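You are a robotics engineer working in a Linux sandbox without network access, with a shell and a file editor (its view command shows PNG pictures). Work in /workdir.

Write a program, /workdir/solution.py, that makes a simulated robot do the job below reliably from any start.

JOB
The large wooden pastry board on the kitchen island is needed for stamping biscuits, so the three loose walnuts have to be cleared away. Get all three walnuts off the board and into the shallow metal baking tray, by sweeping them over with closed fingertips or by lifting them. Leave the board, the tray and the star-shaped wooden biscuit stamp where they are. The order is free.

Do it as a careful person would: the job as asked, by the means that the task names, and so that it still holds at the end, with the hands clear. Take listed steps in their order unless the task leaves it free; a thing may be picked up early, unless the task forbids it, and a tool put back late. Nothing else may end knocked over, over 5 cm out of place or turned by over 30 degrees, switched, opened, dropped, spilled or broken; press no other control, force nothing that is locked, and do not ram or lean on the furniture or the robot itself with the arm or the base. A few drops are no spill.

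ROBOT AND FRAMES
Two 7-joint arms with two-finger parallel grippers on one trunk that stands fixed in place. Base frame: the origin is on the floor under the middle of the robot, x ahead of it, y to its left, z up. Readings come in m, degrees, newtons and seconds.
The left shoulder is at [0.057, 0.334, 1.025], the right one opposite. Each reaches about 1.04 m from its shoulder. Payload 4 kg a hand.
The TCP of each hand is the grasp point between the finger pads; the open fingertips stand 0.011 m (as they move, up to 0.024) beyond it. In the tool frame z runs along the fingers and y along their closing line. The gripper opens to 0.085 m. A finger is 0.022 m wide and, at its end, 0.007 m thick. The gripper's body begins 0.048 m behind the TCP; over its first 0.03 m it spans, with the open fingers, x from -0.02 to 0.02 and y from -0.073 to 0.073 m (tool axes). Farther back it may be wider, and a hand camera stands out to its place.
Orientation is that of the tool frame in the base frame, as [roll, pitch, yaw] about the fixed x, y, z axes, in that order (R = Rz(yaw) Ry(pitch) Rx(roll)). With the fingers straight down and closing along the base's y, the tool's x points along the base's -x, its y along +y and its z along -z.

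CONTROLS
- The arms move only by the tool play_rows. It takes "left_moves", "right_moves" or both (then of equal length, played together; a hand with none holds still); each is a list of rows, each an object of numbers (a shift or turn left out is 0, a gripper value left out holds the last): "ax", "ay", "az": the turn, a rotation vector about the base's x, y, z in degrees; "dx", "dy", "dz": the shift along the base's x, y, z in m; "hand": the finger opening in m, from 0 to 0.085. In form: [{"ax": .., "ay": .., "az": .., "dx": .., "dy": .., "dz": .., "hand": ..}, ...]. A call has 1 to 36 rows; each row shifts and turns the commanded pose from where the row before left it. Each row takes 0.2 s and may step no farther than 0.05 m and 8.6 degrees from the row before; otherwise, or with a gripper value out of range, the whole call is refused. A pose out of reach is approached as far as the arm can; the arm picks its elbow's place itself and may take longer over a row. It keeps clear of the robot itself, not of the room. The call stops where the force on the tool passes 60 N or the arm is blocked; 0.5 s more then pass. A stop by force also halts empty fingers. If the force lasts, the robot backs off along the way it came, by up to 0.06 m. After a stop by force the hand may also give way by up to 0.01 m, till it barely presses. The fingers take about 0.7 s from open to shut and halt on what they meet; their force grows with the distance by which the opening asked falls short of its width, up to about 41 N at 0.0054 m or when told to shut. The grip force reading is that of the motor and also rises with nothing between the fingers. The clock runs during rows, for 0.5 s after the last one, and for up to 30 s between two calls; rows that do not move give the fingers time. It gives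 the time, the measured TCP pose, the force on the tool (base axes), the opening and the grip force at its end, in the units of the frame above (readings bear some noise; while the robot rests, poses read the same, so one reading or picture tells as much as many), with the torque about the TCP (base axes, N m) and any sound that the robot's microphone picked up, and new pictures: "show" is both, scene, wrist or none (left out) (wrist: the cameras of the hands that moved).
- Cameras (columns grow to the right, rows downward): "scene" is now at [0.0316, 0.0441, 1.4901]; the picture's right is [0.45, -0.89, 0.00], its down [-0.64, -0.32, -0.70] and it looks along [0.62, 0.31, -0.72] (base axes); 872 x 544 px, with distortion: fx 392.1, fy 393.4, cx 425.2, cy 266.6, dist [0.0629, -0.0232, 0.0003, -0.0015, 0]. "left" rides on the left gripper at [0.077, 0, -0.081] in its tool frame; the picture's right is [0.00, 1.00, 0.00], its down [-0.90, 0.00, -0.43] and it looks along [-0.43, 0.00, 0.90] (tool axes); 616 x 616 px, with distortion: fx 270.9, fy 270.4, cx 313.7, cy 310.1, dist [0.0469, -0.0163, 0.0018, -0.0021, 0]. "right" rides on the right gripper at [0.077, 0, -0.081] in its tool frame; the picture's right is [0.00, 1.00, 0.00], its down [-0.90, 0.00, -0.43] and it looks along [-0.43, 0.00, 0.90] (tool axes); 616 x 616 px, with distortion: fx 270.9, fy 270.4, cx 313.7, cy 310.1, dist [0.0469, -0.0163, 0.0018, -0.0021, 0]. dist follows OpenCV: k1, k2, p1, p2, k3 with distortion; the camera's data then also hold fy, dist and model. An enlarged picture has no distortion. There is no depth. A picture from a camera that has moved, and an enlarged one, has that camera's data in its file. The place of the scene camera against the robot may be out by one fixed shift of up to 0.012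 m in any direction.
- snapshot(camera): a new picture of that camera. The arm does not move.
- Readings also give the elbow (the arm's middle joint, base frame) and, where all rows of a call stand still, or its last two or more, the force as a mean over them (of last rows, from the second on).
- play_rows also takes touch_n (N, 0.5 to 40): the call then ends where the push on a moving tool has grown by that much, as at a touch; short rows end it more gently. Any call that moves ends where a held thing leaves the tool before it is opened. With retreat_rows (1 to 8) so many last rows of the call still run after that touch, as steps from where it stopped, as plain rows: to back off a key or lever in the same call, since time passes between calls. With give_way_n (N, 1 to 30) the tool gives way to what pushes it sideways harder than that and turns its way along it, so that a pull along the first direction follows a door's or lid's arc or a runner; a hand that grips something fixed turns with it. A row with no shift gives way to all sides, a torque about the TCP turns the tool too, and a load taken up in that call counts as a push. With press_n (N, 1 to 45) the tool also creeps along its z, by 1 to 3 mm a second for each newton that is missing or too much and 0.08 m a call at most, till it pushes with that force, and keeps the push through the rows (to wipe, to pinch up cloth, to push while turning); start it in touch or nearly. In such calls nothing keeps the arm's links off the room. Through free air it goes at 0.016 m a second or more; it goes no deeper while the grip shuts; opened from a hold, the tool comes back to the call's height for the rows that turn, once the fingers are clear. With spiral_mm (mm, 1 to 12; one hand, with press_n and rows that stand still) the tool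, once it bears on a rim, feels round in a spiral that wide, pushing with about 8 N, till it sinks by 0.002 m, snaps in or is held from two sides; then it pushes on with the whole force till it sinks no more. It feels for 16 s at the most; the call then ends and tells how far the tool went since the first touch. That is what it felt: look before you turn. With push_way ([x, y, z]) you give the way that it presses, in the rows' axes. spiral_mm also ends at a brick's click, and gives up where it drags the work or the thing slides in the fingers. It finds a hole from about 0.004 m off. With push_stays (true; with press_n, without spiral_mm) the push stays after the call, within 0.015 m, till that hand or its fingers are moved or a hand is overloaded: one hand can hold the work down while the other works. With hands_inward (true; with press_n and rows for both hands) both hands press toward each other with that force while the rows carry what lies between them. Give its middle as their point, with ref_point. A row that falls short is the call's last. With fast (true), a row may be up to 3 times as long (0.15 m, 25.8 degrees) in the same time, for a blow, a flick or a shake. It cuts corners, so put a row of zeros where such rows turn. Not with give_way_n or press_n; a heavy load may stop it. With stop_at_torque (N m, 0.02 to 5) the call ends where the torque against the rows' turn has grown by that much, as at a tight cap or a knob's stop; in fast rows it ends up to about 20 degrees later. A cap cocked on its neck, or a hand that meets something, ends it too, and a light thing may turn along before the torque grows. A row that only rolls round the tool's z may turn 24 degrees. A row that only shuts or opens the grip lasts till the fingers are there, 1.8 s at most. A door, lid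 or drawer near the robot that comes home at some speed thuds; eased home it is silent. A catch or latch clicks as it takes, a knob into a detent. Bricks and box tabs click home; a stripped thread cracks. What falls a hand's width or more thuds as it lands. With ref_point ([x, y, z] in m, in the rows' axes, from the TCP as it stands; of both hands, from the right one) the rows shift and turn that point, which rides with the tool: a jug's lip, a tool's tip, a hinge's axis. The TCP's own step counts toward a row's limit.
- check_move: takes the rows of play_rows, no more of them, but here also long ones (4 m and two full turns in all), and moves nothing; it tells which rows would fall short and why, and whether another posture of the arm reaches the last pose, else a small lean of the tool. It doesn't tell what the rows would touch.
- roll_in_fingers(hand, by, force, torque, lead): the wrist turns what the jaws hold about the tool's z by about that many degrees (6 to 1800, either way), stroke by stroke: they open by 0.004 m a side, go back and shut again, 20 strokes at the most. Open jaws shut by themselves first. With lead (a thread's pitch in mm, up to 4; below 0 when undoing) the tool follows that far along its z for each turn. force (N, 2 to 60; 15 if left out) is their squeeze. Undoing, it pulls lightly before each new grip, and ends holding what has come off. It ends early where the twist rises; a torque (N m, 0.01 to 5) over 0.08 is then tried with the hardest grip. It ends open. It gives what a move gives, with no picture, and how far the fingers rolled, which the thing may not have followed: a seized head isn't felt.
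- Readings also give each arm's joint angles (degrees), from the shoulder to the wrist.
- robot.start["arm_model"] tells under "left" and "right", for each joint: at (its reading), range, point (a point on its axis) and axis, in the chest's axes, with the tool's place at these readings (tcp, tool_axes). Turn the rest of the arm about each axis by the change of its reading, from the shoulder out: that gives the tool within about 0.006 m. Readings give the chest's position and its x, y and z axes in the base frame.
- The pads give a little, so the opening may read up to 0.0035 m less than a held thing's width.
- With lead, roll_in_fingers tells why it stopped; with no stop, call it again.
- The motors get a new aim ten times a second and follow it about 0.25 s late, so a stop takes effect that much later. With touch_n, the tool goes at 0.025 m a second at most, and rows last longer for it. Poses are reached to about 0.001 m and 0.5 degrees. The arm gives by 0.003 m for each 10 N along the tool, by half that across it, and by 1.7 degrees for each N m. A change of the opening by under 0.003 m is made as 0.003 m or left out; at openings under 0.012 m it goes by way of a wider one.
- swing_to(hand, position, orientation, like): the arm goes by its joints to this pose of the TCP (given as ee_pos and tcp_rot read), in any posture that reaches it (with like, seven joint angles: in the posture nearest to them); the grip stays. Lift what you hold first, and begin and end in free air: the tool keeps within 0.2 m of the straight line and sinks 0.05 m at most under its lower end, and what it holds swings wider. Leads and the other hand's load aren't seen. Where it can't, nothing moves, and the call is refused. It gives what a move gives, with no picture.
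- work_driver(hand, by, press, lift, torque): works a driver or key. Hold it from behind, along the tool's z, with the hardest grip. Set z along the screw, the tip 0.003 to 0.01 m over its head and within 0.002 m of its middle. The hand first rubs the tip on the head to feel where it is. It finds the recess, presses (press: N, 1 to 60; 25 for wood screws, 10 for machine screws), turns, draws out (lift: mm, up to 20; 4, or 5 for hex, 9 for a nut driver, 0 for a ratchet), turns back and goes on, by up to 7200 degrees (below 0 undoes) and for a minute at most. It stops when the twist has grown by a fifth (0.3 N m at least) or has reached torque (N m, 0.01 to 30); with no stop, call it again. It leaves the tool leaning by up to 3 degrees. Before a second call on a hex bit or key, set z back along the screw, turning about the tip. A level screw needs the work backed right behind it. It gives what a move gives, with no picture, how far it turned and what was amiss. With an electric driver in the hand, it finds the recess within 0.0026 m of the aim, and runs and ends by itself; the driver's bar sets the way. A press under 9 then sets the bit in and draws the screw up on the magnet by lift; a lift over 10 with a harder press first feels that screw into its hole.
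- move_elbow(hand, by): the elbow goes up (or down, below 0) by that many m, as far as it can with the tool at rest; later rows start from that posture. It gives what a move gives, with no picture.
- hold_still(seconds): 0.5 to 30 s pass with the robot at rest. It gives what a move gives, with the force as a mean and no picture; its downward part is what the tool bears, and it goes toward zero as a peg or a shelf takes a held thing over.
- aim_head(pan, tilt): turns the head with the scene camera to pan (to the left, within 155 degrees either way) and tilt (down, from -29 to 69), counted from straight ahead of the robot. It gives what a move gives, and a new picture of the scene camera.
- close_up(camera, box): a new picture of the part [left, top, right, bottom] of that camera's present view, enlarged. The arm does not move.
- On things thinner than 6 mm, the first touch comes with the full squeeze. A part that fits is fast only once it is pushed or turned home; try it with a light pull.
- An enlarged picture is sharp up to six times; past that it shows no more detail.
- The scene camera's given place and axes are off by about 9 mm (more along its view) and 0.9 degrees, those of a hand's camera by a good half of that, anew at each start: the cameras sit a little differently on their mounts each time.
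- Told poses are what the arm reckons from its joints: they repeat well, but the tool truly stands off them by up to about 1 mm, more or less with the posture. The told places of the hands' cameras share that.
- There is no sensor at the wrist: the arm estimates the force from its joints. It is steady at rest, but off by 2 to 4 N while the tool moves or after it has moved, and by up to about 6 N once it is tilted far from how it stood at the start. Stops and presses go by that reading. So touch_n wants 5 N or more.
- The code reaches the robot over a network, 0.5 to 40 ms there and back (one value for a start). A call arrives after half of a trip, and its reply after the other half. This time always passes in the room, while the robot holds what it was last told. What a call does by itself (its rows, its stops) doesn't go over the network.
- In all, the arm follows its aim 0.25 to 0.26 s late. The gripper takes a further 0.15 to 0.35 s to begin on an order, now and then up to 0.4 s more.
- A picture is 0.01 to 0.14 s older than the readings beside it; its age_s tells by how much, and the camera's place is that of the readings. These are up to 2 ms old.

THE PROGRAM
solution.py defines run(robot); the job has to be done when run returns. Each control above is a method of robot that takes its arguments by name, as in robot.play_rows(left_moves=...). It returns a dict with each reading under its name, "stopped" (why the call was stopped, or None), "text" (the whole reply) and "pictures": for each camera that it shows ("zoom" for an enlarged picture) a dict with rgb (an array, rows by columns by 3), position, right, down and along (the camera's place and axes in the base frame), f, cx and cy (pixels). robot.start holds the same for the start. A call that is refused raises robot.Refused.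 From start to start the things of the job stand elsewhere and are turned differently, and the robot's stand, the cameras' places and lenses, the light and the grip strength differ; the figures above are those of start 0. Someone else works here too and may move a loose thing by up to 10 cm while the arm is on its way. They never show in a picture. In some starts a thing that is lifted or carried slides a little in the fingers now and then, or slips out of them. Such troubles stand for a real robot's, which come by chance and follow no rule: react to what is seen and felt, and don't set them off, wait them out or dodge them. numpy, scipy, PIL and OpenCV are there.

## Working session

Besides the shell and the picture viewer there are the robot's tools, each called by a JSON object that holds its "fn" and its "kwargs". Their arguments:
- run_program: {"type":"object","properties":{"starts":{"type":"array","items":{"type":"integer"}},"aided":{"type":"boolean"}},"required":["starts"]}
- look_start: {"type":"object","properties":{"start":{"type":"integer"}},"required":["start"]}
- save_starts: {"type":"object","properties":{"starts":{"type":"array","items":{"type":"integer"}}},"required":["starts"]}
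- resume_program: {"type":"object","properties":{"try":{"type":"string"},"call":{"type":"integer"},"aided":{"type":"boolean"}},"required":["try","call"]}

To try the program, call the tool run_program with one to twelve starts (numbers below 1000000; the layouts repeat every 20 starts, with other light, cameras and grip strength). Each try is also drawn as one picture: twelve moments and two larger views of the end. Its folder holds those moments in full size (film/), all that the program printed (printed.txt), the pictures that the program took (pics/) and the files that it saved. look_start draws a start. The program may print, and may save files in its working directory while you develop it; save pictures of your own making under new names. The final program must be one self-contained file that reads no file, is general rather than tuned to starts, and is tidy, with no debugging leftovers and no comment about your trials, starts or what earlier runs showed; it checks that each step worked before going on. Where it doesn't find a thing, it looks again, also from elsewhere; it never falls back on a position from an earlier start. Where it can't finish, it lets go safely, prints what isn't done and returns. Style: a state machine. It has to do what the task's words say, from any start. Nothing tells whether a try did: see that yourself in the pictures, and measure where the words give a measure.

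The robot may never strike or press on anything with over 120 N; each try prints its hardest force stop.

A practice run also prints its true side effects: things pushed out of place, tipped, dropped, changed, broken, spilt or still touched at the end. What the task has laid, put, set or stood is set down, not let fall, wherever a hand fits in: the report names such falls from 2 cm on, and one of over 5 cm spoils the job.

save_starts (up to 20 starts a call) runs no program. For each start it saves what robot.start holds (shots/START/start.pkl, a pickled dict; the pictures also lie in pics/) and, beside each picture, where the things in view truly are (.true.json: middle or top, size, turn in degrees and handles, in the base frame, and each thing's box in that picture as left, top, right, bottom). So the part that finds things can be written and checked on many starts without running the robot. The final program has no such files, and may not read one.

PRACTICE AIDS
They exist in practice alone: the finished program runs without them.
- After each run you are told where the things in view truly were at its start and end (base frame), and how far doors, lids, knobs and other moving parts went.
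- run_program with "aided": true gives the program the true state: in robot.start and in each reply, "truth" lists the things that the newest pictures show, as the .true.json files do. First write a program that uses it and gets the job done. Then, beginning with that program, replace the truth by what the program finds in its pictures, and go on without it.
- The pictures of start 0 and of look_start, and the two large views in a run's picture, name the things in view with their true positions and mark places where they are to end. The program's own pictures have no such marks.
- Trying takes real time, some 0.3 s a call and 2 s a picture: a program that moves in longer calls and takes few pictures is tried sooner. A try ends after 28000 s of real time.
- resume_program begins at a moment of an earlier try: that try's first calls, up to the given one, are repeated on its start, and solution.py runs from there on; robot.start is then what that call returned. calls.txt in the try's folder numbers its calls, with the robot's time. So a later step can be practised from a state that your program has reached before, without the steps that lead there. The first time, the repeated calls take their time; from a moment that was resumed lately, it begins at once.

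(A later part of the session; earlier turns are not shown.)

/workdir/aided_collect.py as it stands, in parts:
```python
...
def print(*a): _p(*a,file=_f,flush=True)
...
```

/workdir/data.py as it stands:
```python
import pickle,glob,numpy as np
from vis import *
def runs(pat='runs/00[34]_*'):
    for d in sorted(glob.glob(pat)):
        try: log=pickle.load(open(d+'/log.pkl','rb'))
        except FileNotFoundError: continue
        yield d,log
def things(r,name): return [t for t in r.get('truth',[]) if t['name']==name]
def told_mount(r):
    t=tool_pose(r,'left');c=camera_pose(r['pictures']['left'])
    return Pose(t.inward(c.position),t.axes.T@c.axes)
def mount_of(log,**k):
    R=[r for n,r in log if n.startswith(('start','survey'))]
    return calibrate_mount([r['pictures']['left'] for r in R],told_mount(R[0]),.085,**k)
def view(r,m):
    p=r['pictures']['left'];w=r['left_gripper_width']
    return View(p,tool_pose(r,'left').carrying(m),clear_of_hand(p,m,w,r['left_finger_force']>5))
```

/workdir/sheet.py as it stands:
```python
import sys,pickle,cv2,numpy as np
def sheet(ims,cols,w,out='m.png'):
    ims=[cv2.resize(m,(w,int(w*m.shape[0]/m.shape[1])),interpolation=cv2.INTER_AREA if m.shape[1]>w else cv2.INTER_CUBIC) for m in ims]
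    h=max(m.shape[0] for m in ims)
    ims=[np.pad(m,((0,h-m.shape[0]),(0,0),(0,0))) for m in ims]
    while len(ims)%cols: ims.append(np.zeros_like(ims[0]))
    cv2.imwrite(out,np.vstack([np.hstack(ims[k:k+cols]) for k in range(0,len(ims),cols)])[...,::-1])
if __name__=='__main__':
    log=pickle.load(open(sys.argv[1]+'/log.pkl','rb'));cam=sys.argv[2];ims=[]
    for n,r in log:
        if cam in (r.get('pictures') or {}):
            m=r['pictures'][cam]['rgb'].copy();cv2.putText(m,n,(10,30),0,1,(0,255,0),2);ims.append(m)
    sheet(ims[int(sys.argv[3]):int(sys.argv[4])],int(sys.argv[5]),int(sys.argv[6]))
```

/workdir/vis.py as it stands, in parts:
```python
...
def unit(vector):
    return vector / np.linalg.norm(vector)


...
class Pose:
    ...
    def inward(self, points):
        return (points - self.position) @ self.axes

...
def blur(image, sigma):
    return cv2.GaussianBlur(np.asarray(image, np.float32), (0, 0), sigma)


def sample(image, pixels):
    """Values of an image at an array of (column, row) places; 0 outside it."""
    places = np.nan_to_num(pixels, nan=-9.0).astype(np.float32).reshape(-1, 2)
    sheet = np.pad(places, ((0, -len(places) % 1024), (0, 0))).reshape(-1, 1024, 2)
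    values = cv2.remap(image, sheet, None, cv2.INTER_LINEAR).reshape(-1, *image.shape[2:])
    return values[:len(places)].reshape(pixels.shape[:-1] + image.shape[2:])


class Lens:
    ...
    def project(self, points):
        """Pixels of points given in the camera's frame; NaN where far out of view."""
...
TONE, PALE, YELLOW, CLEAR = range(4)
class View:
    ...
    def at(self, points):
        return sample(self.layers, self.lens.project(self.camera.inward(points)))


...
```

```bash
cd /workdir; cat >> vis.py <<'E'


NEAR, FAR, LEFT, RIGHT = 0.25, 1.15, 0.8, -0.6


def floor_plan(step, height):
    """A level grid over the space in front of the robot."""
    x, y = np.meshgrid(np.arange(NEAR, FAR, step), np.arange(RIGHT, LEFT, step), indexing="ij")
    return np.dstack([x, y, np.full_like(x, height)])


def dark_spots(view, height):
    """Places at this height that are darker than what lies on most sides of them."""
    step = 0.003
    plan = floor_plan(step, height)
    layers = view.at(plan)
    clear = layers[..., CLEAR] > 0.99
    tone = blur(layers[..., TONE] * clear, 2.5) / (blur(clear, 2.5) + 1e-6)
    middle = ndimage.uniform_filter(tone, 5)
    sides = [np.roll(tone, np.round([10 * np.cos(a), 10 * np.sin(a)]).astype(int), axis=(0, 1))
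             for a in np.radians(np.arange(0, 360, 30))]
    contrast = (np.sort(sides, axis=0)[5] - middle) * ndimage.binary_erosion(clear, iterations=3)
    peaks = (contrast == ndimage.maximum_filter(contrast, 9)) & (contrast > 0.05)
    return plan[peaks], contrast[peaks]


def round_outline(view, guess):
    """The best walnut-sized ring near a point, as seen from the camera."""
    sight = unit(guess - view.camera.position)
    across = unit(np.cross(sight, [1.0, 0.0, 0.0]))
    axes = np.array([across, np.cross(sight, across)])
    millimetres = np.arange(-36, 37)
    patch = view.at(guess + 0.001 * np.dstack(np.meshgrid(millimetres, millimetres)) @ axes)
    clear = ndimage.binary_erosion(patch[..., CLEAR] > 0.99, iterations=3, border_value=1)
    slope = np.dstack(np.gradient(blur(patch[..., TONE], 1.0))[::-1]) * clear[..., None]
    angles = np.radians(np.arange(0, 360, 10))
    ways = np.column_stack([np.cos(angles), np.sin(angles)])
    centres = np.array(list(product(range(-12, 13), repeat=2)))
    spokes = 36 + centres[:, None, None] + np.arange(14, 20)[:, None] * ways[:, None]
    found = sample(slope.astype(np.float32), spokes)
    outward = found[..., 0] * ways[:, :1] + found[..., 1] * ways[:, 1:]
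    around = found[..., 1] * ways[:, :1] - found[..., 0] * ways[:, 1:]
    edge = np.clip(outward - np.abs(around), 0, 0.06)
    best = np.sqrt(edge).mean(axis=2).mean(axis=1).argmax()
    strength = np.sort(edge[best].max(axis=1))
    distance = np.hypot(*(np.dstack(np.meshgrid(millimetres, millimetres)) - centres[best]).transpose(2, 0, 1))
    inner = np.median(patch[distance < 11], axis=0)
    outer = np.median(patch[(distance > 22) & (distance < 28) & clear], axis=0) if ((distance > 22) & (distance < 28) & clear).any() else inner
    return guess + 0.001 * centres[best] @ axes, np.r_[strength[[3, 7, 11, 18]], np.sqrt(edge[best]).mean(), inner[:3], outer[:3], clear[distance<17].mean()]
E
cat > t6.py <<'E'
from data import *
import time
rows=[];miss=[];t0=time.time();nv=0
for d,log in runs():
    m=mount_of(log)
    S=np.array([t for n,r in log for t in things(r,'pastry board')][0]['centre'])+[.06,-.053,.025]
    for i,(n,r) in enumerate(log):
        if not n.startswith(('survey','mid','final','hover','pre','off')) or i>60: continue
        S=next((np.array(t['centre'])-[0,0,.01] for t in things(r,'star biscuit stamp')),S)
        v=view(r,m);nv+=1;W=np.array([t['centre'] for t in things(r,'walnut')]).reshape(-1,3)
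        P,C=dark_spots(v,.97);got=set()
        for p,c in zip(P,C):
            q,f=round_outline(v,p);u=unit(q-v.camera.position)
            off=lambda w:np.linalg.norm(np.cross(w-v.camera.position,u))
            o=[off(w) for w in W]+[9];k=int(np.argmin(o));lab=0;e=np.zeros(3)
            if o[k]<.008:
                lab=1 if W[k][2]>.97 else 2 if W[k][2]<.9525 else 3;got.add(k)
                e=q+u*(W[k][2]-q[2])/u[2]-W[k]
            elif o[k]<.025: lab=5
            elif off(S)<.035: lab=4
            rows.append((d,i,n,lab,q,c,f,e,np.linalg.norm(q-v.camera.position)))
        for k,w in enumerate(W):
            ring=w+.02*np.array([[1,0,0],[-1,0,0],[0,1,0],[0,-1,0]])
            if k not in got and (v.at(ring)[:,CLEAR]>.99).all(): miss.append((d,i,n,w))
pickle.dump(rows,open('rows.pkl','wb'));print(nv,(time.time()-t0)/nv,len(rows),'missed',len(miss),miss[:8])
E
cat > t7.py <<'E'
import pickle,numpy as np
np.set_printoptions(precision=3,suppress=True,linewidth=170)
R=pickle.load(open('rows.pkl','rb'))
for lab,nm in enumerate(['none','board','counter','tray','stamp','near']):
    F=np.array([np.r_[r[5],r[6][:5],r[6][5:8]-r[6][8:11],r[6][6:8],r[6][9]] for r in R if r[3]==lab and r[6][-1]>.97])
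    print(nm,len(F))
    if len(F): print(np.percentile(F,[0,2,50,98,100] if lab in(1,2,3) else [0,50,99,100],axis=0))
for n in('survey','hover','pre'):
    E=np.array([r[7] for r in R if r[3]==1 and r[2].startswith(n) and r[6][-1]>.97 and (n=='survey' or r[8]<(.3 if n=='hover' else .21))])*1e3;print(n,len(E),E.mean(0),E.std(0),np.abs(E).max(0))
E
python3 t6.py; python3 t7.py
```

```text
272 0.31142982314614687 10198 missed 104 [('runs/003_start1', 5, 'survey1', array([ 0.627, -0.115,  0.979])), ('runs/003_start1', 5, 'survey1', array([ 0.757, -0.135,  0.978])), ('runs/003_start1', 6, 'survey2', array([ 0.627, -0.115,  0.979])), ('runs/003_start1', 6, 'survey2', array([ 0.667, -0.225,  0.978])), ('runs/003_start1', 7, 'hover', array([ 0.667, -0.225,  0.978])), ('runs/003_start1', 8, 'pre', array([ 0.667, -0.225,  0.978])), ('runs/003_start14', 4, 'survey0', array([ 0.655, -0.065,  0.979])), ('runs/003_start14', 5, 'survey1', array([ 0.785, -0.085,  0.978]))]
none 7913
[[ 0.05   0.     0.     0.     0.     0.015 -1.334 -1.269 -0.106 -1.471 -0.152 -1.384]
 [ 0.117  0.     0.     0.     0.007  0.06  -0.082 -0.041 -0.01  -0.996 -0.035 -0.931]
 [ 0.769  0.002  0.008  0.017  0.049  0.116  0.204  0.469  0.026  0.082  0.028  0.053]
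 [ 1.117  0.017  0.029  0.06   0.06   0.157  0.804  0.953  0.077  0.163  0.057  0.147]]
board 262
[[ 0.08   0.     0.     0.     0.     0.058 -0.655 -0.08  -0.048 -1.336 -0.088 -1.35 ]
 [ 0.147  0.     0.     0.     0.021  0.077 -0.448 -0.007 -0.043 -1.21  -0.078 -1.328]
 [ 0.314  0.     0.     0.028  0.06   0.122 -0.138  0.24  -0.016 -0.965 -0.049 -1.218]
 [ 0.619  0.033  0.054  0.06   0.06   0.158  0.167  0.485  0.006 -0.717 -0.016 -1.049]
 [ 0.704  0.051  0.06   0.06   0.06   0.161  0.218  0.526  0.01  -0.587 -0.002 -1.013]]
counter 57
[[ 0.093  0.     0.     0.     0.02   0.08  -0.828 -0.138 -0.042 -1.264 -0.091 -1.219]
 [ 0.104  0.     0.     0.001  0.021  0.083 -0.675 -0.095 -0.041 -1.14  -0.087 -1.208]
 [ 0.242  0.     0.02   0.038  0.06   0.126 -0.001  0.077 -0.005 -0.98  -0.055 -1.085]
 [ 0.67   0.028  0.06   0.06   0.06   0.154  0.142  0.318  0.03  -0.795 -0.021 -0.871]
 [ 0.769  0.03   0.06   0.06   0.06   0.155  0.198  0.321  0.032 -0.779 -0.019 -0.844]]
tray 133
[[ 0.229  0.     0.     0.029  0.057  0.123 -0.988 -0.998 -0.09  -1.143 -0.083 -0.446]
 [ 0.282  0.     0.027  0.059  0.06   0.131 -0.909 -0.909 -0.082 -1.083 -0.079 -0.434]
 [ 0.624  0.055  0.06   0.06   0.06   0.173 -0.515 -0.64  -0.037 -0.925 -0.052 -0.288]
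 [ 0.872  0.06   0.06   0.06   0.06   0.207 -0.153 -0.399 -0.009 -0.736 -0.024 -0.064]
 [ 1.008  0.06   0.06   0.06   0.06   0.212 -0.075 -0.34  -0.008 -0.657 -0.013 -0.04 ]]
stamp 160
[[ 0.058  0.     0.     0.     0.002  0.035 -0.638 -0.185 -0.101 -1.459 -0.126 -1.383]
 [ 0.387  0.     0.01   0.021  0.042  0.113 -0.468 -0.078 -0.074 -1.315 -0.092 -1.245]
 [ 0.552  0.019  0.034  0.046  0.06   0.152  0.013  0.042  0.019 -1.13  -0.003 -1.04 ]
 [ 0.557  0.022  0.041  0.047  0.06   0.157  0.034  0.06   0.025 -1.117 -0.002 -1.018]]
near 212
[[ 0.059  0.     0.     0.     0.     0.041 -1.265 -0.494 -0.064 -1.491 -0.108 -1.331]
 [ 0.355  0.     0.     0.01   0.058  0.128 -0.151  0.312 -0.009 -0.873 -0.044 -1.19 ]
 [ 0.904  0.036  0.043  0.06   0.06   0.188  0.156  0.572  0.034 -0.327 -0.014 -0.223]
 [ 1.148  0.044  0.051  0.06   0.06   0.197  0.237  0.583  0.043 -0.214  0.024 -0.15 ]]
survey 68 [-0.709 -1.415  0.   ] [3.378 4.142 0.   ] [6.822 8.407 0.   ]
hover 61 [-1.323 -1.406  0.   ] [2.84  4.641 0.   ] [6.559 7.859 0.   ]
pre 47 [-0.636 -3.203  0.   ] [2.923 3.482 0.   ] [7.753 7.694 0.   ]
```

```bash
cd /workdir; python3 - <<'E'
s=open('vis.py').read()
a=s.index('def round_outline(')
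s=s[:a]+'''RING_ANGLES = np.radians(np.arange(0, 360, 10))
RING_WAYS = np.column_stack([np.cos(RING_ANGLES), np.sin(RING_ANGLES)])
RING_RADII = np.arange(12.5, 19.1, 0.5)
RING_SHAPES = np.array([np.round(2 * (mean + oval * np.cos(2 * RING_ANGLES - turn) - RING_RADII[0]))
                        for mean in (14.5, 15.5, 16.5) for oval in (0.8, 1.8)
                        for turn in np.radians(np.arange(0, 360, 45))], int)


def round_outline(view, guess):
    """The best walnut-sized ring near a point, as seen from the camera."""
    sight = unit(guess - view.camera.position)
    across = unit(np.cross(sight, [1.0, 0.0, 0.0]))
    axes = np.array([across, np.cross(sight, across)])
    millimetres = np.dstack(np.meshgrid(*2 * [np.arange(-40, 41)]))
    patch = view.at(guess + 0.001 * millimetres @ axes)
    clear = patch[..., CLEAR] > 0.99
    tone = np.where(clear, blur(patch[..., TONE], 0.7), np.nan).astype(np.float32)
    centres = np.array(list(product(range(-12, 13), repeat=2)))
    radii = np.arange(RING_RADII[0] - 2.5, RING_RADII[-1] + 2.6, 0.5)
    spokes = sample(tone, 40 + centres[:, None, None] + radii[:, None] * RING_WAYS[:, None])
    inside, on, outside = spokes[..., :-10], spokes[..., 5:-5], spokes[..., 10:]
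    groove = np.nan_to_num(np.clip(np.minimum(inside + outside - 2 * on, 2 * (outside - on)), -0.1, 0.25))
    rings = groove[:, np.arange(len(RING_ANGLES)), RING_SHAPES]
    best, shape = np.unravel_index(rings.mean(axis=2).argmax(), rings.shape[:2])
    strength = np.sort(rings[best, shape])
    distance = np.linalg.norm(millimetres - centres[best], axis=2)
    inner = np.median(patch[distance < 11], axis=0)
    outer = np.median(patch[(distance > 22) & (distance < 28) & clear], axis=0) if ((distance > 22) & (distance < 28) & clear).any() else inner
    return guess + 0.001 * centres[best] @ axes, np.r_[strength[[3, 7, 11, 18]], strength.mean(), inner[:3], outer[:3], clear[distance<20].mean()]
'''
open('vis.py','w').write(s)
E
python3 t6.py | cut -c1-700; python3 t7.py
```

```text
272 0.6475618253735935 10198 missed 22 [('runs/003_start1', 7, 'hover', array([ 0.667, -0.225,  0.978])), ('runs/003_start9', 4, 'survey0', array([ 0.45 , -0.065,  0.979])), ('runs/004_start20', 18, 'mid1', array([0.723, 0.446, 0.95 ])), ('runs/004_start24', 4, 'survey0', array([0.575, 0.056, 0.979])), ('runs/004_start24', 7, 'hover', array([ 0.615, -0.054,  0.978])), ('runs/004_start24', 8, 'pre', array([ 0.615, -0.054,  0.978])), ('runs/004_start27', 30, 'hover', array([0.549, 0.307, 0.952])), ('runs/004_start33', 16, 'off', array([0.834, 0.44 , 0.951]))]
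none 7245
[[ 0.05  -0.1   -0.1   -0.1   -0.04  -0.001 -1.309 -1.113 -0.104 -1.479 -0.149 -1.381]
 [ 0.116 -0.032 -0.012 -0.002  0.014  0.048 -0.077 -0.041 -0.011 -1.003 -0.037 -0.939]
 [ 0.753 -0.003  0.008  0.028  0.129  0.115  0.136  0.208  0.02   0.087  0.026  0.058]
 [ 1.117  0.01   0.038  0.091  0.25   0.149  0.795  0.879  0.071  0.168  0.06   0.156]]
board 378
[[ 0.08  -0.1   -0.1   -0.1   -0.047  0.028 -0.396  0.053 -0.047 -1.216 -0.087 -1.371]
 [ 0.15  -0.1   -0.1   -0.1    0.014  0.047 -0.234  0.104 -0.036 -1.094 -0.076 -1.332]
 [ 0.337 -0.1   -0.039  0.07   0.242  0.135 -0.056  0.307 -0.01  -0.902 -0.046 -1.224]
 [ 0.615  0.132  0.232  0.25   0.25   0.215  0.172  0.542  0.01  -0.698 -0.013 -1.058]
 [ 0.704  0.247  0.25   0.25   0.25   0.247  0.208  0.604  0.016 -0.62  -0.002 -1.031]]
counter 60
[[ 0.093 -0.1   -0.1   -0.1   -0.006  0.042 -0.28  -0.064 -0.041 -1.091 -0.089 -1.234]
 [ 0.104 -0.1   -0.1   -0.1    0.004  0.061 -0.189 -0.03  -0.038 -1.031 -0.086 -1.21 ]
 [ 0.282 -0.1    0.015  0.073  0.171  0.125  0.018  0.13  -0.001 -0.919 -0.048 -1.056]
 [ 0.785  0.052  0.171  0.25   0.25   0.198  0.19   0.333  0.038 -0.71  -0.016 -0.861]
 [ 0.799  0.072  0.187  0.25   0.25   0.198  0.206  0.334  0.046 -0.695 -0.014 -0.843]]
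tray 136
[[ 0.229 -0.1   -0.1   -0.019  0.121  0.099 -1.117 -0.959 -0.09  -1.101 -0.082 -0.485]
 [ 0.282 -0.1   -0.086  0.017  0.175  0.126 -0.922 -0.883 -0.08  -1.086 -0.079 -0.434]
 [ 0.626  0.097  0.213  0.25   0.25   0.212 -0.486 -0.634 -0.038 -0.92  -0.051 -0.29 ]
 [ 0.92   0.25   0.25   0.25   0.25   0.248 -0.071 -0.423 -0.004 -0.706 -0.021 -0.09 ]
 [ 1.148  0.25   0.25   0.25   0.25   0.25   0.024 -0.363 -0.002 -0.643 -0.015 -0.053]]
stamp 154
[[ 0.058 -0.1   -0.087 -0.039  0.003  0.017 -0.625 -0.211 -0.099 -1.452 -0.129 -1.379]
 [ 0.404 -0.063 -0.019  0.003  0.06   0.077 -0.427 -0.087 -0.073 -1.321 -0.092 -1.234]
 [ 0.552 -0.015  0.013  0.042  0.118  0.098 -0.022  0.008  0.005 -1.136 -0.002 -1.051]
 [ 0.557 -0.013  0.024  0.048  0.139  0.102 -0.021  0.139  0.006 -1.131  0.012 -1.042]]
near 51
[[ 0.059 -0.1   -0.1   -0.079 -0.002  0.021 -0.519 -0.42  -0.046 -1.491 -0.091 -1.328]
 [ 0.26  -0.1   -0.064 -0.017  0.088  0.08  -0.069  0.313 -0.001 -0.891 -0.041 -1.213]
 [ 0.581  0.087  0.127  0.158  0.224  0.188  0.179  0.585  0.019 -0.434  0.023 -0.344]
 [ 0.676  0.113  0.145  0.178  0.239  0.192  0.182  0.596  0.028 -0.292  0.024 -0.275]]
survey 128 [-0.943  1.708  0.   ] [2.622 2.933 0.   ] [7.256 8.05  0.   ]
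hover 73 [-1.557  1.612  0.   ] [2.377 2.632 0.   ] [7.567 6.017 0.   ]
pre 51 [-0.398  0.266  0.   ] [2.001 2.614 0.   ] [4.748 7.212 0.   ]
```

```bash
cd /workdir; cat > t8.py <<'E'
from data import *
from sheet import sheet
R=pickle.load(open('rows.pkl','rb'))
sel=[r for r in R if r[3] in(1,2) and r[6][-1]>.97 and r[2] in('pre','hover')]
sel=sorted(sel,key=lambda r:-np.linalg.norm(r[7]))[:16]+sorted(sel,key=lambda r:r[6][4])[:8]
L={};T=[]
for r in sel:
    if r[0] not in L:
        log=pickle.load(open(r[0]+'/log.pkl','rb'));L[r[0]]=({i:log[i][1] for i in [x[1] for x in sel if x[0]==r[0]]},mount_of(log))
    rd=L[r[0]][0][r[1]];v=view(rd,L[r[0]][1]);g=r[4]
    s=unit(g-v.camera.position);a=unit(np.cross(s,[1.,0,0]));ax=np.array([a,np.cross(s,a)])
    G=g+np.dstack(np.meshgrid(*2*[np.linspace(-.04,.04,200)]))@ax
    p=np.ascontiguousarray(sample(rd['pictures']['left']['rgb'],v.lens.project(v.camera.inward(G))))
    w=min((np.array(t['centre']) for t in things(rd,'walnut')),key=lambda w:np.linalg.norm(w-g));o=(ax@(w-g))*2500+100
    cv2.circle(p,(100,100),39,(0,255,0),1);cv2.drawMarker(p,(int(o[0]),int(o[1])),(0,0,255),0,10);cv2.putText(p,f'{r[0][-3:]} {r[2]} {r[6][4]:.2f}',(2,15),0,.5,(255,255,255));T.append(p)
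sheet(T,8,200)
E
python3 t8.py
```

```text
(no output)
```

View /workdir/m.png

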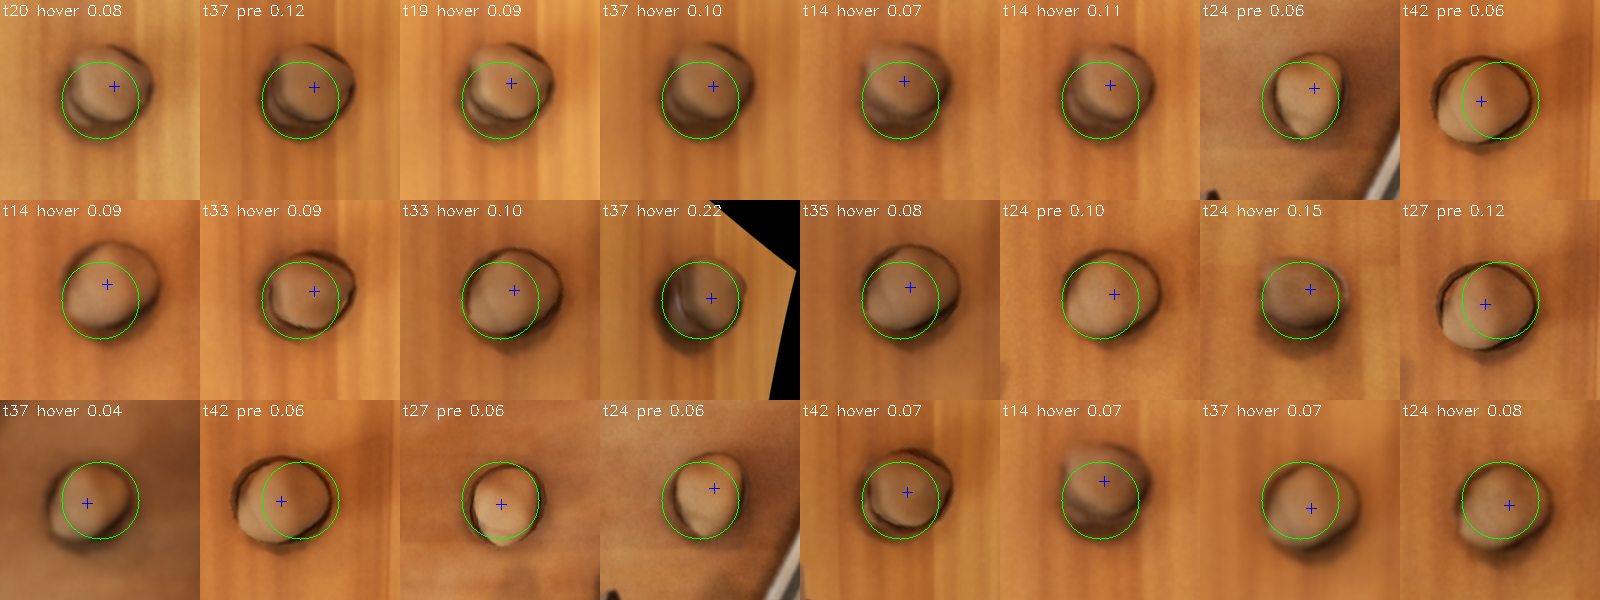

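```bash
cd /workdir; python3 - <<'E'
s=open('vis.py').read()
a=s.index('RING_ANGLES =')
s=s[:a]+'''RING_ANGLES = np.radians(np.arange(0, 360, 10))
RING_WAYS = np.column_stack([np.cos(RING_ANGLES), np.sin(RING_ANGLES)])
RINGS = np.array([np.round((mean + oval * np.cos(2 * RING_ANGLES - turn))[:, None] * RING_WAYS)
                  for mean in (15, 16, 17) for oval in (0.8, 1.8)
                  for turn in np.radians(np.arange(0, 360, 45))], int)
PW=1.0


def round_outline(view, guess):
    """The best walnut-sized ring near a point, as seen from the camera."""
    sight = unit(guess - view.camera.position)
    across = unit(np.cross(sight, [1.0, 0.0, 0.0]))
    axes = np.array([across, np.cross(sight, across)])
    half, search = 48, 22
    millimetres = np.dstack(np.meshgrid(*2 * [np.arange(-half, half + 1)]))
    patch = view.at(guess + 0.001 * millimetres @ axes)
    clear = patch[..., CLEAR] > 0.99
    smooth = np.where(clear[..., None], blur(patch, 0.7), np.float32(np.nan))
    inside, outside = (sample(smooth, half + millimetres + side * RING_WAYS[:, None, None]) for side in (-2.5, 2.5))
    step_out, step_in = outside[..., TONE] - smooth[..., TONE], inside[..., TONE] - smooth[..., TONE]
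    groove = np.clip(step_out + np.minimum(step_in, step_out), -0.1, 0.25)
    tint = np.minimum(np.abs(inside[..., PALE] - outside[..., PALE]), 0.2)
    edge = np.nan_to_num(groove + PW * tint)
    windows = np.lib.stride_tricks.sliding_window_view(edge, 2 * [2 * search + 1], axis=(1, 2))
    corners = RINGS + half - search
    rings = windows[np.arange(len(RING_ANGLES)), corners[..., 1], corners[..., 0]]
    scores = rings.mean(axis=1)
    shape, row, column = np.unravel_index(scores.argmax(), scores.shape)
    centre = np.array([column, row]) - search
    strength = np.sort(rings[shape, :, row, column])
    distance = np.linalg.norm(millimetres - centre, axis=2)
    inner = np.median(patch[distance < 11], axis=0)
    outer = np.median(patch[(distance > 22) & (distance < 28) & clear], axis=0) if ((distance > 22) & (distance < 28) & clear).any() else inner
    return guess + 0.001 * centre @ axes, np.r_[strength[[3, 7, 11, 18]], strength.mean(), inner[:3], outer[:3], clear[distance<20].mean()]
'''
open('vis.py','w').write(s)
E
python3 t6.py | cut -c1-700; python3 t7.py; python3 t8.py
```

```text
272 0.805421307682991 10198 missed 3 [('runs/004_start24', 4, 'survey0', array([ 0.615, -0.054,  0.978])), ('runs/004_start24', 17, 'mid0', array([0.819, 0.52 , 0.951])), ('runs/004_start24', 17, 'mid0', array([ 0.615, -0.054,  0.978]))]
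none 8184
[[ 0.05  -0.098 -0.089 -0.073 -0.036  0.005 -1.293 -1.091 -0.104 -1.478 -0.154 -1.367]
 [ 0.115 -0.007  0.011  0.027  0.064  0.118 -0.062 -0.042 -0.007 -1.003 -0.033 -0.936]
 [ 0.757  0.036  0.063  0.1    0.26   0.216  0.491  0.717  0.036  0.094  0.028  0.047]
 [ 1.117  0.1    0.132  0.189  0.36   0.257  1.191  1.008  0.098  0.168  0.059  0.15 ]]
board 427
[[ 0.059 -0.046 -0.002  0.038  0.085  0.142 -0.193  0.108 -0.046 -1.075 -0.087 -1.39 ]
 [ 0.119  0.005  0.1    0.14   0.27   0.262 -0.176  0.18  -0.035 -1.025 -0.075 -1.339]
 [ 0.322  0.118  0.222  0.284  0.372  0.329 -0.02   0.321 -0.007 -0.891 -0.045 -1.228]
 [ 0.608  0.264  0.328  0.373  0.45   0.377  0.198  0.525  0.011 -0.695 -0.012 -1.063]
 [ 0.704  0.295  0.359  0.406  0.45   0.399  0.245  0.59   0.018 -0.586  0.    -1.023]]
counter 85
[[ 0.065 -0.031  0.027  0.073  0.195  0.211 -0.227 -0.065 -0.041 -1.023 -0.089 -1.277]
 [ 0.088 -0.022  0.065  0.099  0.2    0.214 -0.181 -0.024 -0.038 -1.012 -0.087 -1.27 ]
 [ 0.242  0.1    0.168  0.259  0.34   0.303  0.065  0.208 -0.001 -0.877 -0.047 -1.079]
 [ 0.723  0.214  0.277  0.32   0.414  0.353  0.31   0.391  0.057 -0.704 -0.016 -0.865]
 [ 0.799  0.262  0.283  0.33   0.426  0.366  0.329  0.459  0.062 -0.703 -0.015 -0.843]]
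tray 145
[[ 0.061 -0.035 -0.004  0.037  0.1    0.188 -1.117 -0.987 -0.09  -1.133 -0.082 -0.487]
 [ 0.219  0.     0.099  0.1    0.312  0.27  -0.909 -0.9   -0.08  -1.065 -0.079 -0.436]
 [ 0.619  0.217  0.368  0.444  0.45   0.398 -0.478 -0.63  -0.037 -0.919 -0.051 -0.289]
 [ 0.914  0.442  0.45   0.45   0.45   0.445 -0.053 -0.422 -0.003 -0.711 -0.02  -0.061]
 [ 1.148  0.45   0.45   0.45   0.45   0.447  0.044 -0.363 -0.001 -0.631 -0.012 -0.042]]
stamp 220
[[ 0.057 -0.089 -0.037  0.     0.029  0.062 -0.656 -0.203 -0.095 -1.481 -0.121 -1.415]
 [ 0.376  0.009  0.043  0.086  0.156  0.182 -0.254 -0.098 -0.071 -1.323 -0.084 -1.236]
 [ 0.551  0.092  0.124  0.162  0.25   0.23   0.145  0.188  0.018 -1.047  0.013 -1.004]
 [ 0.557  0.106  0.166  0.188  0.258  0.24   0.168  0.224  0.02  -0.968  0.03  -0.976]]
near 16
[[ 0.055 -0.011  0.     0.003  0.025  0.066 -0.543 -0.34  -0.071 -1.23  -0.108 -1.255]
 [ 0.093  0.019  0.038  0.058  0.1    0.149 -0.08   0.34  -0.019 -0.89  -0.041 -1.14 ]
 [ 0.691  0.228  0.293  0.341  0.409  0.361  0.287  0.532  0.048 -0.573 -0.015 -0.483]
 [ 0.734  0.231  0.295  0.342  0.411  0.361  0.3    0.534  0.055 -0.571 -0.014 -0.411]]
survey 153 [-0.382  2.137  0.   ] [1.69  2.213 0.   ] [4.749 7.951 0.   ]
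hover 77 [-0.336  1.404  0.   ] [1.243 1.465 0.   ] [3.29  4.572 0.   ]
pre 51 [0.139 0.604 0.   ] [0.892 1.36  0.   ] [2.399 3.942 0.   ]
```

View /workdir/m.png

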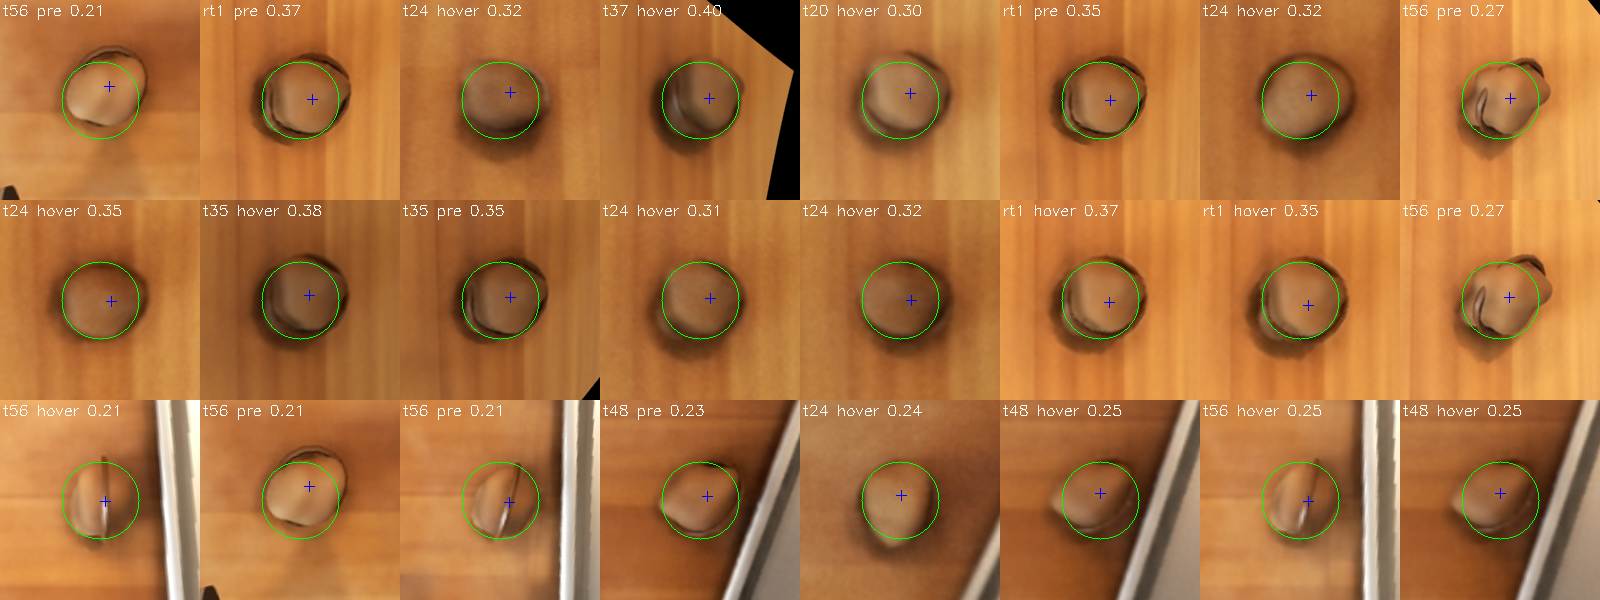

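```bash
cd /workdir; cat > t9.py <<'E'
import pickle,numpy as np
from scipy.optimize import minimize
np.set_printoptions(precision=3,suppress=True,linewidth=170)
R=[r for r in pickle.load(open('rows.pkl','rb')) if r[6][-1]>.97 and r[3]!=5]
F=np.array([r[6] for r in R]);L=np.array([r[3] for r in R]);y=np.isin(L,[1,2,3])
def report(nm,s):
    print(nm,'pos',[np.percentile(s[L==k],[0,2,10,50]) for k in(1,2,3)],'\n    neg',np.sort(s[L==0])[::-1][[0,2,5,20,80]],'stamp',np.sort(s[L==4])[::-1][[0,2,5,20]])
report('mean',F[:,4]);report('q',F[:,:4].mean(1));report('q3',F[:,:3].mean(1))
brown=(F[:,6]<-.5)&(F[:,6]>-1.15)
report('mean brown',F[:,4]*brown);report('q brown',F[:,:4].mean(1)*brown)
dp=F[:,6]-F[:,9];dy=F[:,7]-F[:,10]
report('mean+',(F[:,4]+.2*np.minimum(np.abs(dp),.3))*brown)
report('mean+q',((F[:,4]+F[:,1])/2+.2*np.minimum(np.abs(dp),.3))*brown)
X=np.column_stack([F[:,:5],np.minimum(np.abs(dp),.3),np.clip(dy,-.05,0),np.abs(F[:,6]+.88),np.clip(F[:,5]-F[:,8],-.3,.3),np.ones(len(F))])
f=lambda w:(np.logaddexp(0,-(2*y-1)*(X@w))*np.where(L==2,5,1)).sum()+.005*(w[:-1]**2).sum()
w=minimize(f,np.zeros(X.shape[1])).x;print(w);report('lr',X@w)
for r,s in sorted(zip(R,F[:,4]*brown*(~y)),key=lambda a:-a[1])[:8]: print(r[0][-7:],r[2],r[3],r[4],r[6])
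E
python3 t9.py
```

```text
mean pos [array([0.142, 0.262, 0.287, 0.329]), array([0.211, 0.214, 0.238, 0.303]), array([0.188, 0.27 , 0.309, 0.398])] 
    neg [0.257 0.255 0.254 0.242 0.217] stamp [0.24  0.23  0.226 0.209]
q pos [array([0.022, 0.148, 0.193, 0.248]), array([0.091, 0.099, 0.13 , 0.22 ]), array([0.024, 0.129, 0.197, 0.362])] 
    neg [0.161 0.132 0.125 0.108 0.088] stamp [0.16  0.145 0.137 0.12 ]
q3 pos [array([0.001, 0.096, 0.145, 0.21 ]), array([0.032, 0.05 , 0.091, 0.169]), array([-0.001,  0.066,  0.131,  0.333])] 
    neg [0.133 0.1   0.085 0.074 0.058] stamp [0.133 0.12  0.116 0.1  ]
mean brown pos [array([0.142, 0.262, 0.287, 0.329]), array([0.211, 0.214, 0.238, 0.303]), array([0.188, 0.27 , 0.309, 0.398])] 
    neg [0.247 0.247 0.222 0.21  0.187] stamp [0.209 0.184 0.168 0.   ]
q brown pos [array([0.022, 0.148, 0.193, 0.248]), array([0.091, 0.099, 0.13 , 0.22 ]), array([0.024, 0.129, 0.197, 0.362])] 
    neg [0.108 0.106 0.102 0.082 0.064] stamp [0.105 0.093 0.068 0.   ]
mean+ pos [array([0.2  , 0.314, 0.34 , 0.385]), array([0.218, 0.24 , 0.272, 0.34 ]), array([0.248, 0.33 , 0.369, 0.458])] 
    neg [0.307 0.3   0.282 0.266 0.228] stamp [0.243 0.213 0.183 0.   ]
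mean+q pos [array([0.127, 0.233, 0.26 , 0.326]), array([0.126, 0.165, 0.2  , 0.27 ]), array([0.152, 0.238, 0.267, 0.444])] 
    neg [0.206 0.203 0.199 0.182 0.157] stamp [0.182 0.146 0.126 0.   ]
[  4.251  19.918  17.792  20.802  20.973  -4.756   8.845 -16.877   7.102  -8.958]
lr pos [array([-7.251,  4.473,  8.031, 12.738]), array([ 0.935,  1.232,  3.667, 10.957]), array([-8.997,  1.018,  7.012, 19.881])] 
    neg [ 0.787  0.229 -0.53  -2.397 -4.104] stamp [-3.576 -4.024 -5.176 -6.152]
start51 mid2 0 [ 0.646 -0.569  0.968] [ 0.019  0.048  0.088  0.209  0.247  3.977 -0.902 -0.145  4.208 -0.639 -0.087  1.   ]
start51 survey2 0 [ 0.628 -0.566  0.969] [ 0.01   0.023  0.092  0.307  0.247  3.882 -0.912 -0.141  4.114 -0.612 -0.093  1.   ]
start51 survey2 0 [ 0.65  -0.568  0.968] [-0.01   0.018  0.1    0.3    0.247  3.862 -0.94  -0.154  4.124 -0.614 -0.081  0.982]
start51 mid2 0 [ 0.645 -0.563  0.973] [ 0.011  0.05   0.088  0.243  0.242  3.978 -0.903 -0.144  4.202 -0.639 -0.087  1.   ]
start51 mid2 0 [ 0.558 -0.565  0.97 ] [-0.013  0.023  0.057  0.327  0.234  3.97  -0.865 -0.151  4.227 -0.566 -0.092  1.   ]
start51 survey2 0 [ 0.63  -0.545  0.986] [ 0.01   0.064  0.1    0.166  0.222  3.869 -0.927 -0.147  4.115 -0.604 -0.089  1.   ]
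start42 mid0 0 [0.522 0.178 0.97 ] [-0.028  0.064  0.081  0.102  0.221  4.655 -1.109 -0.045  4.488 -0.541 -0.042  1.   ]
start51 survey2 0 [ 0.587 -0.564  0.971] [-0.005  0.041  0.058  0.217  0.22   3.905 -0.832 -0.153  4.085 -0.599 -0.092  1.   ]
```

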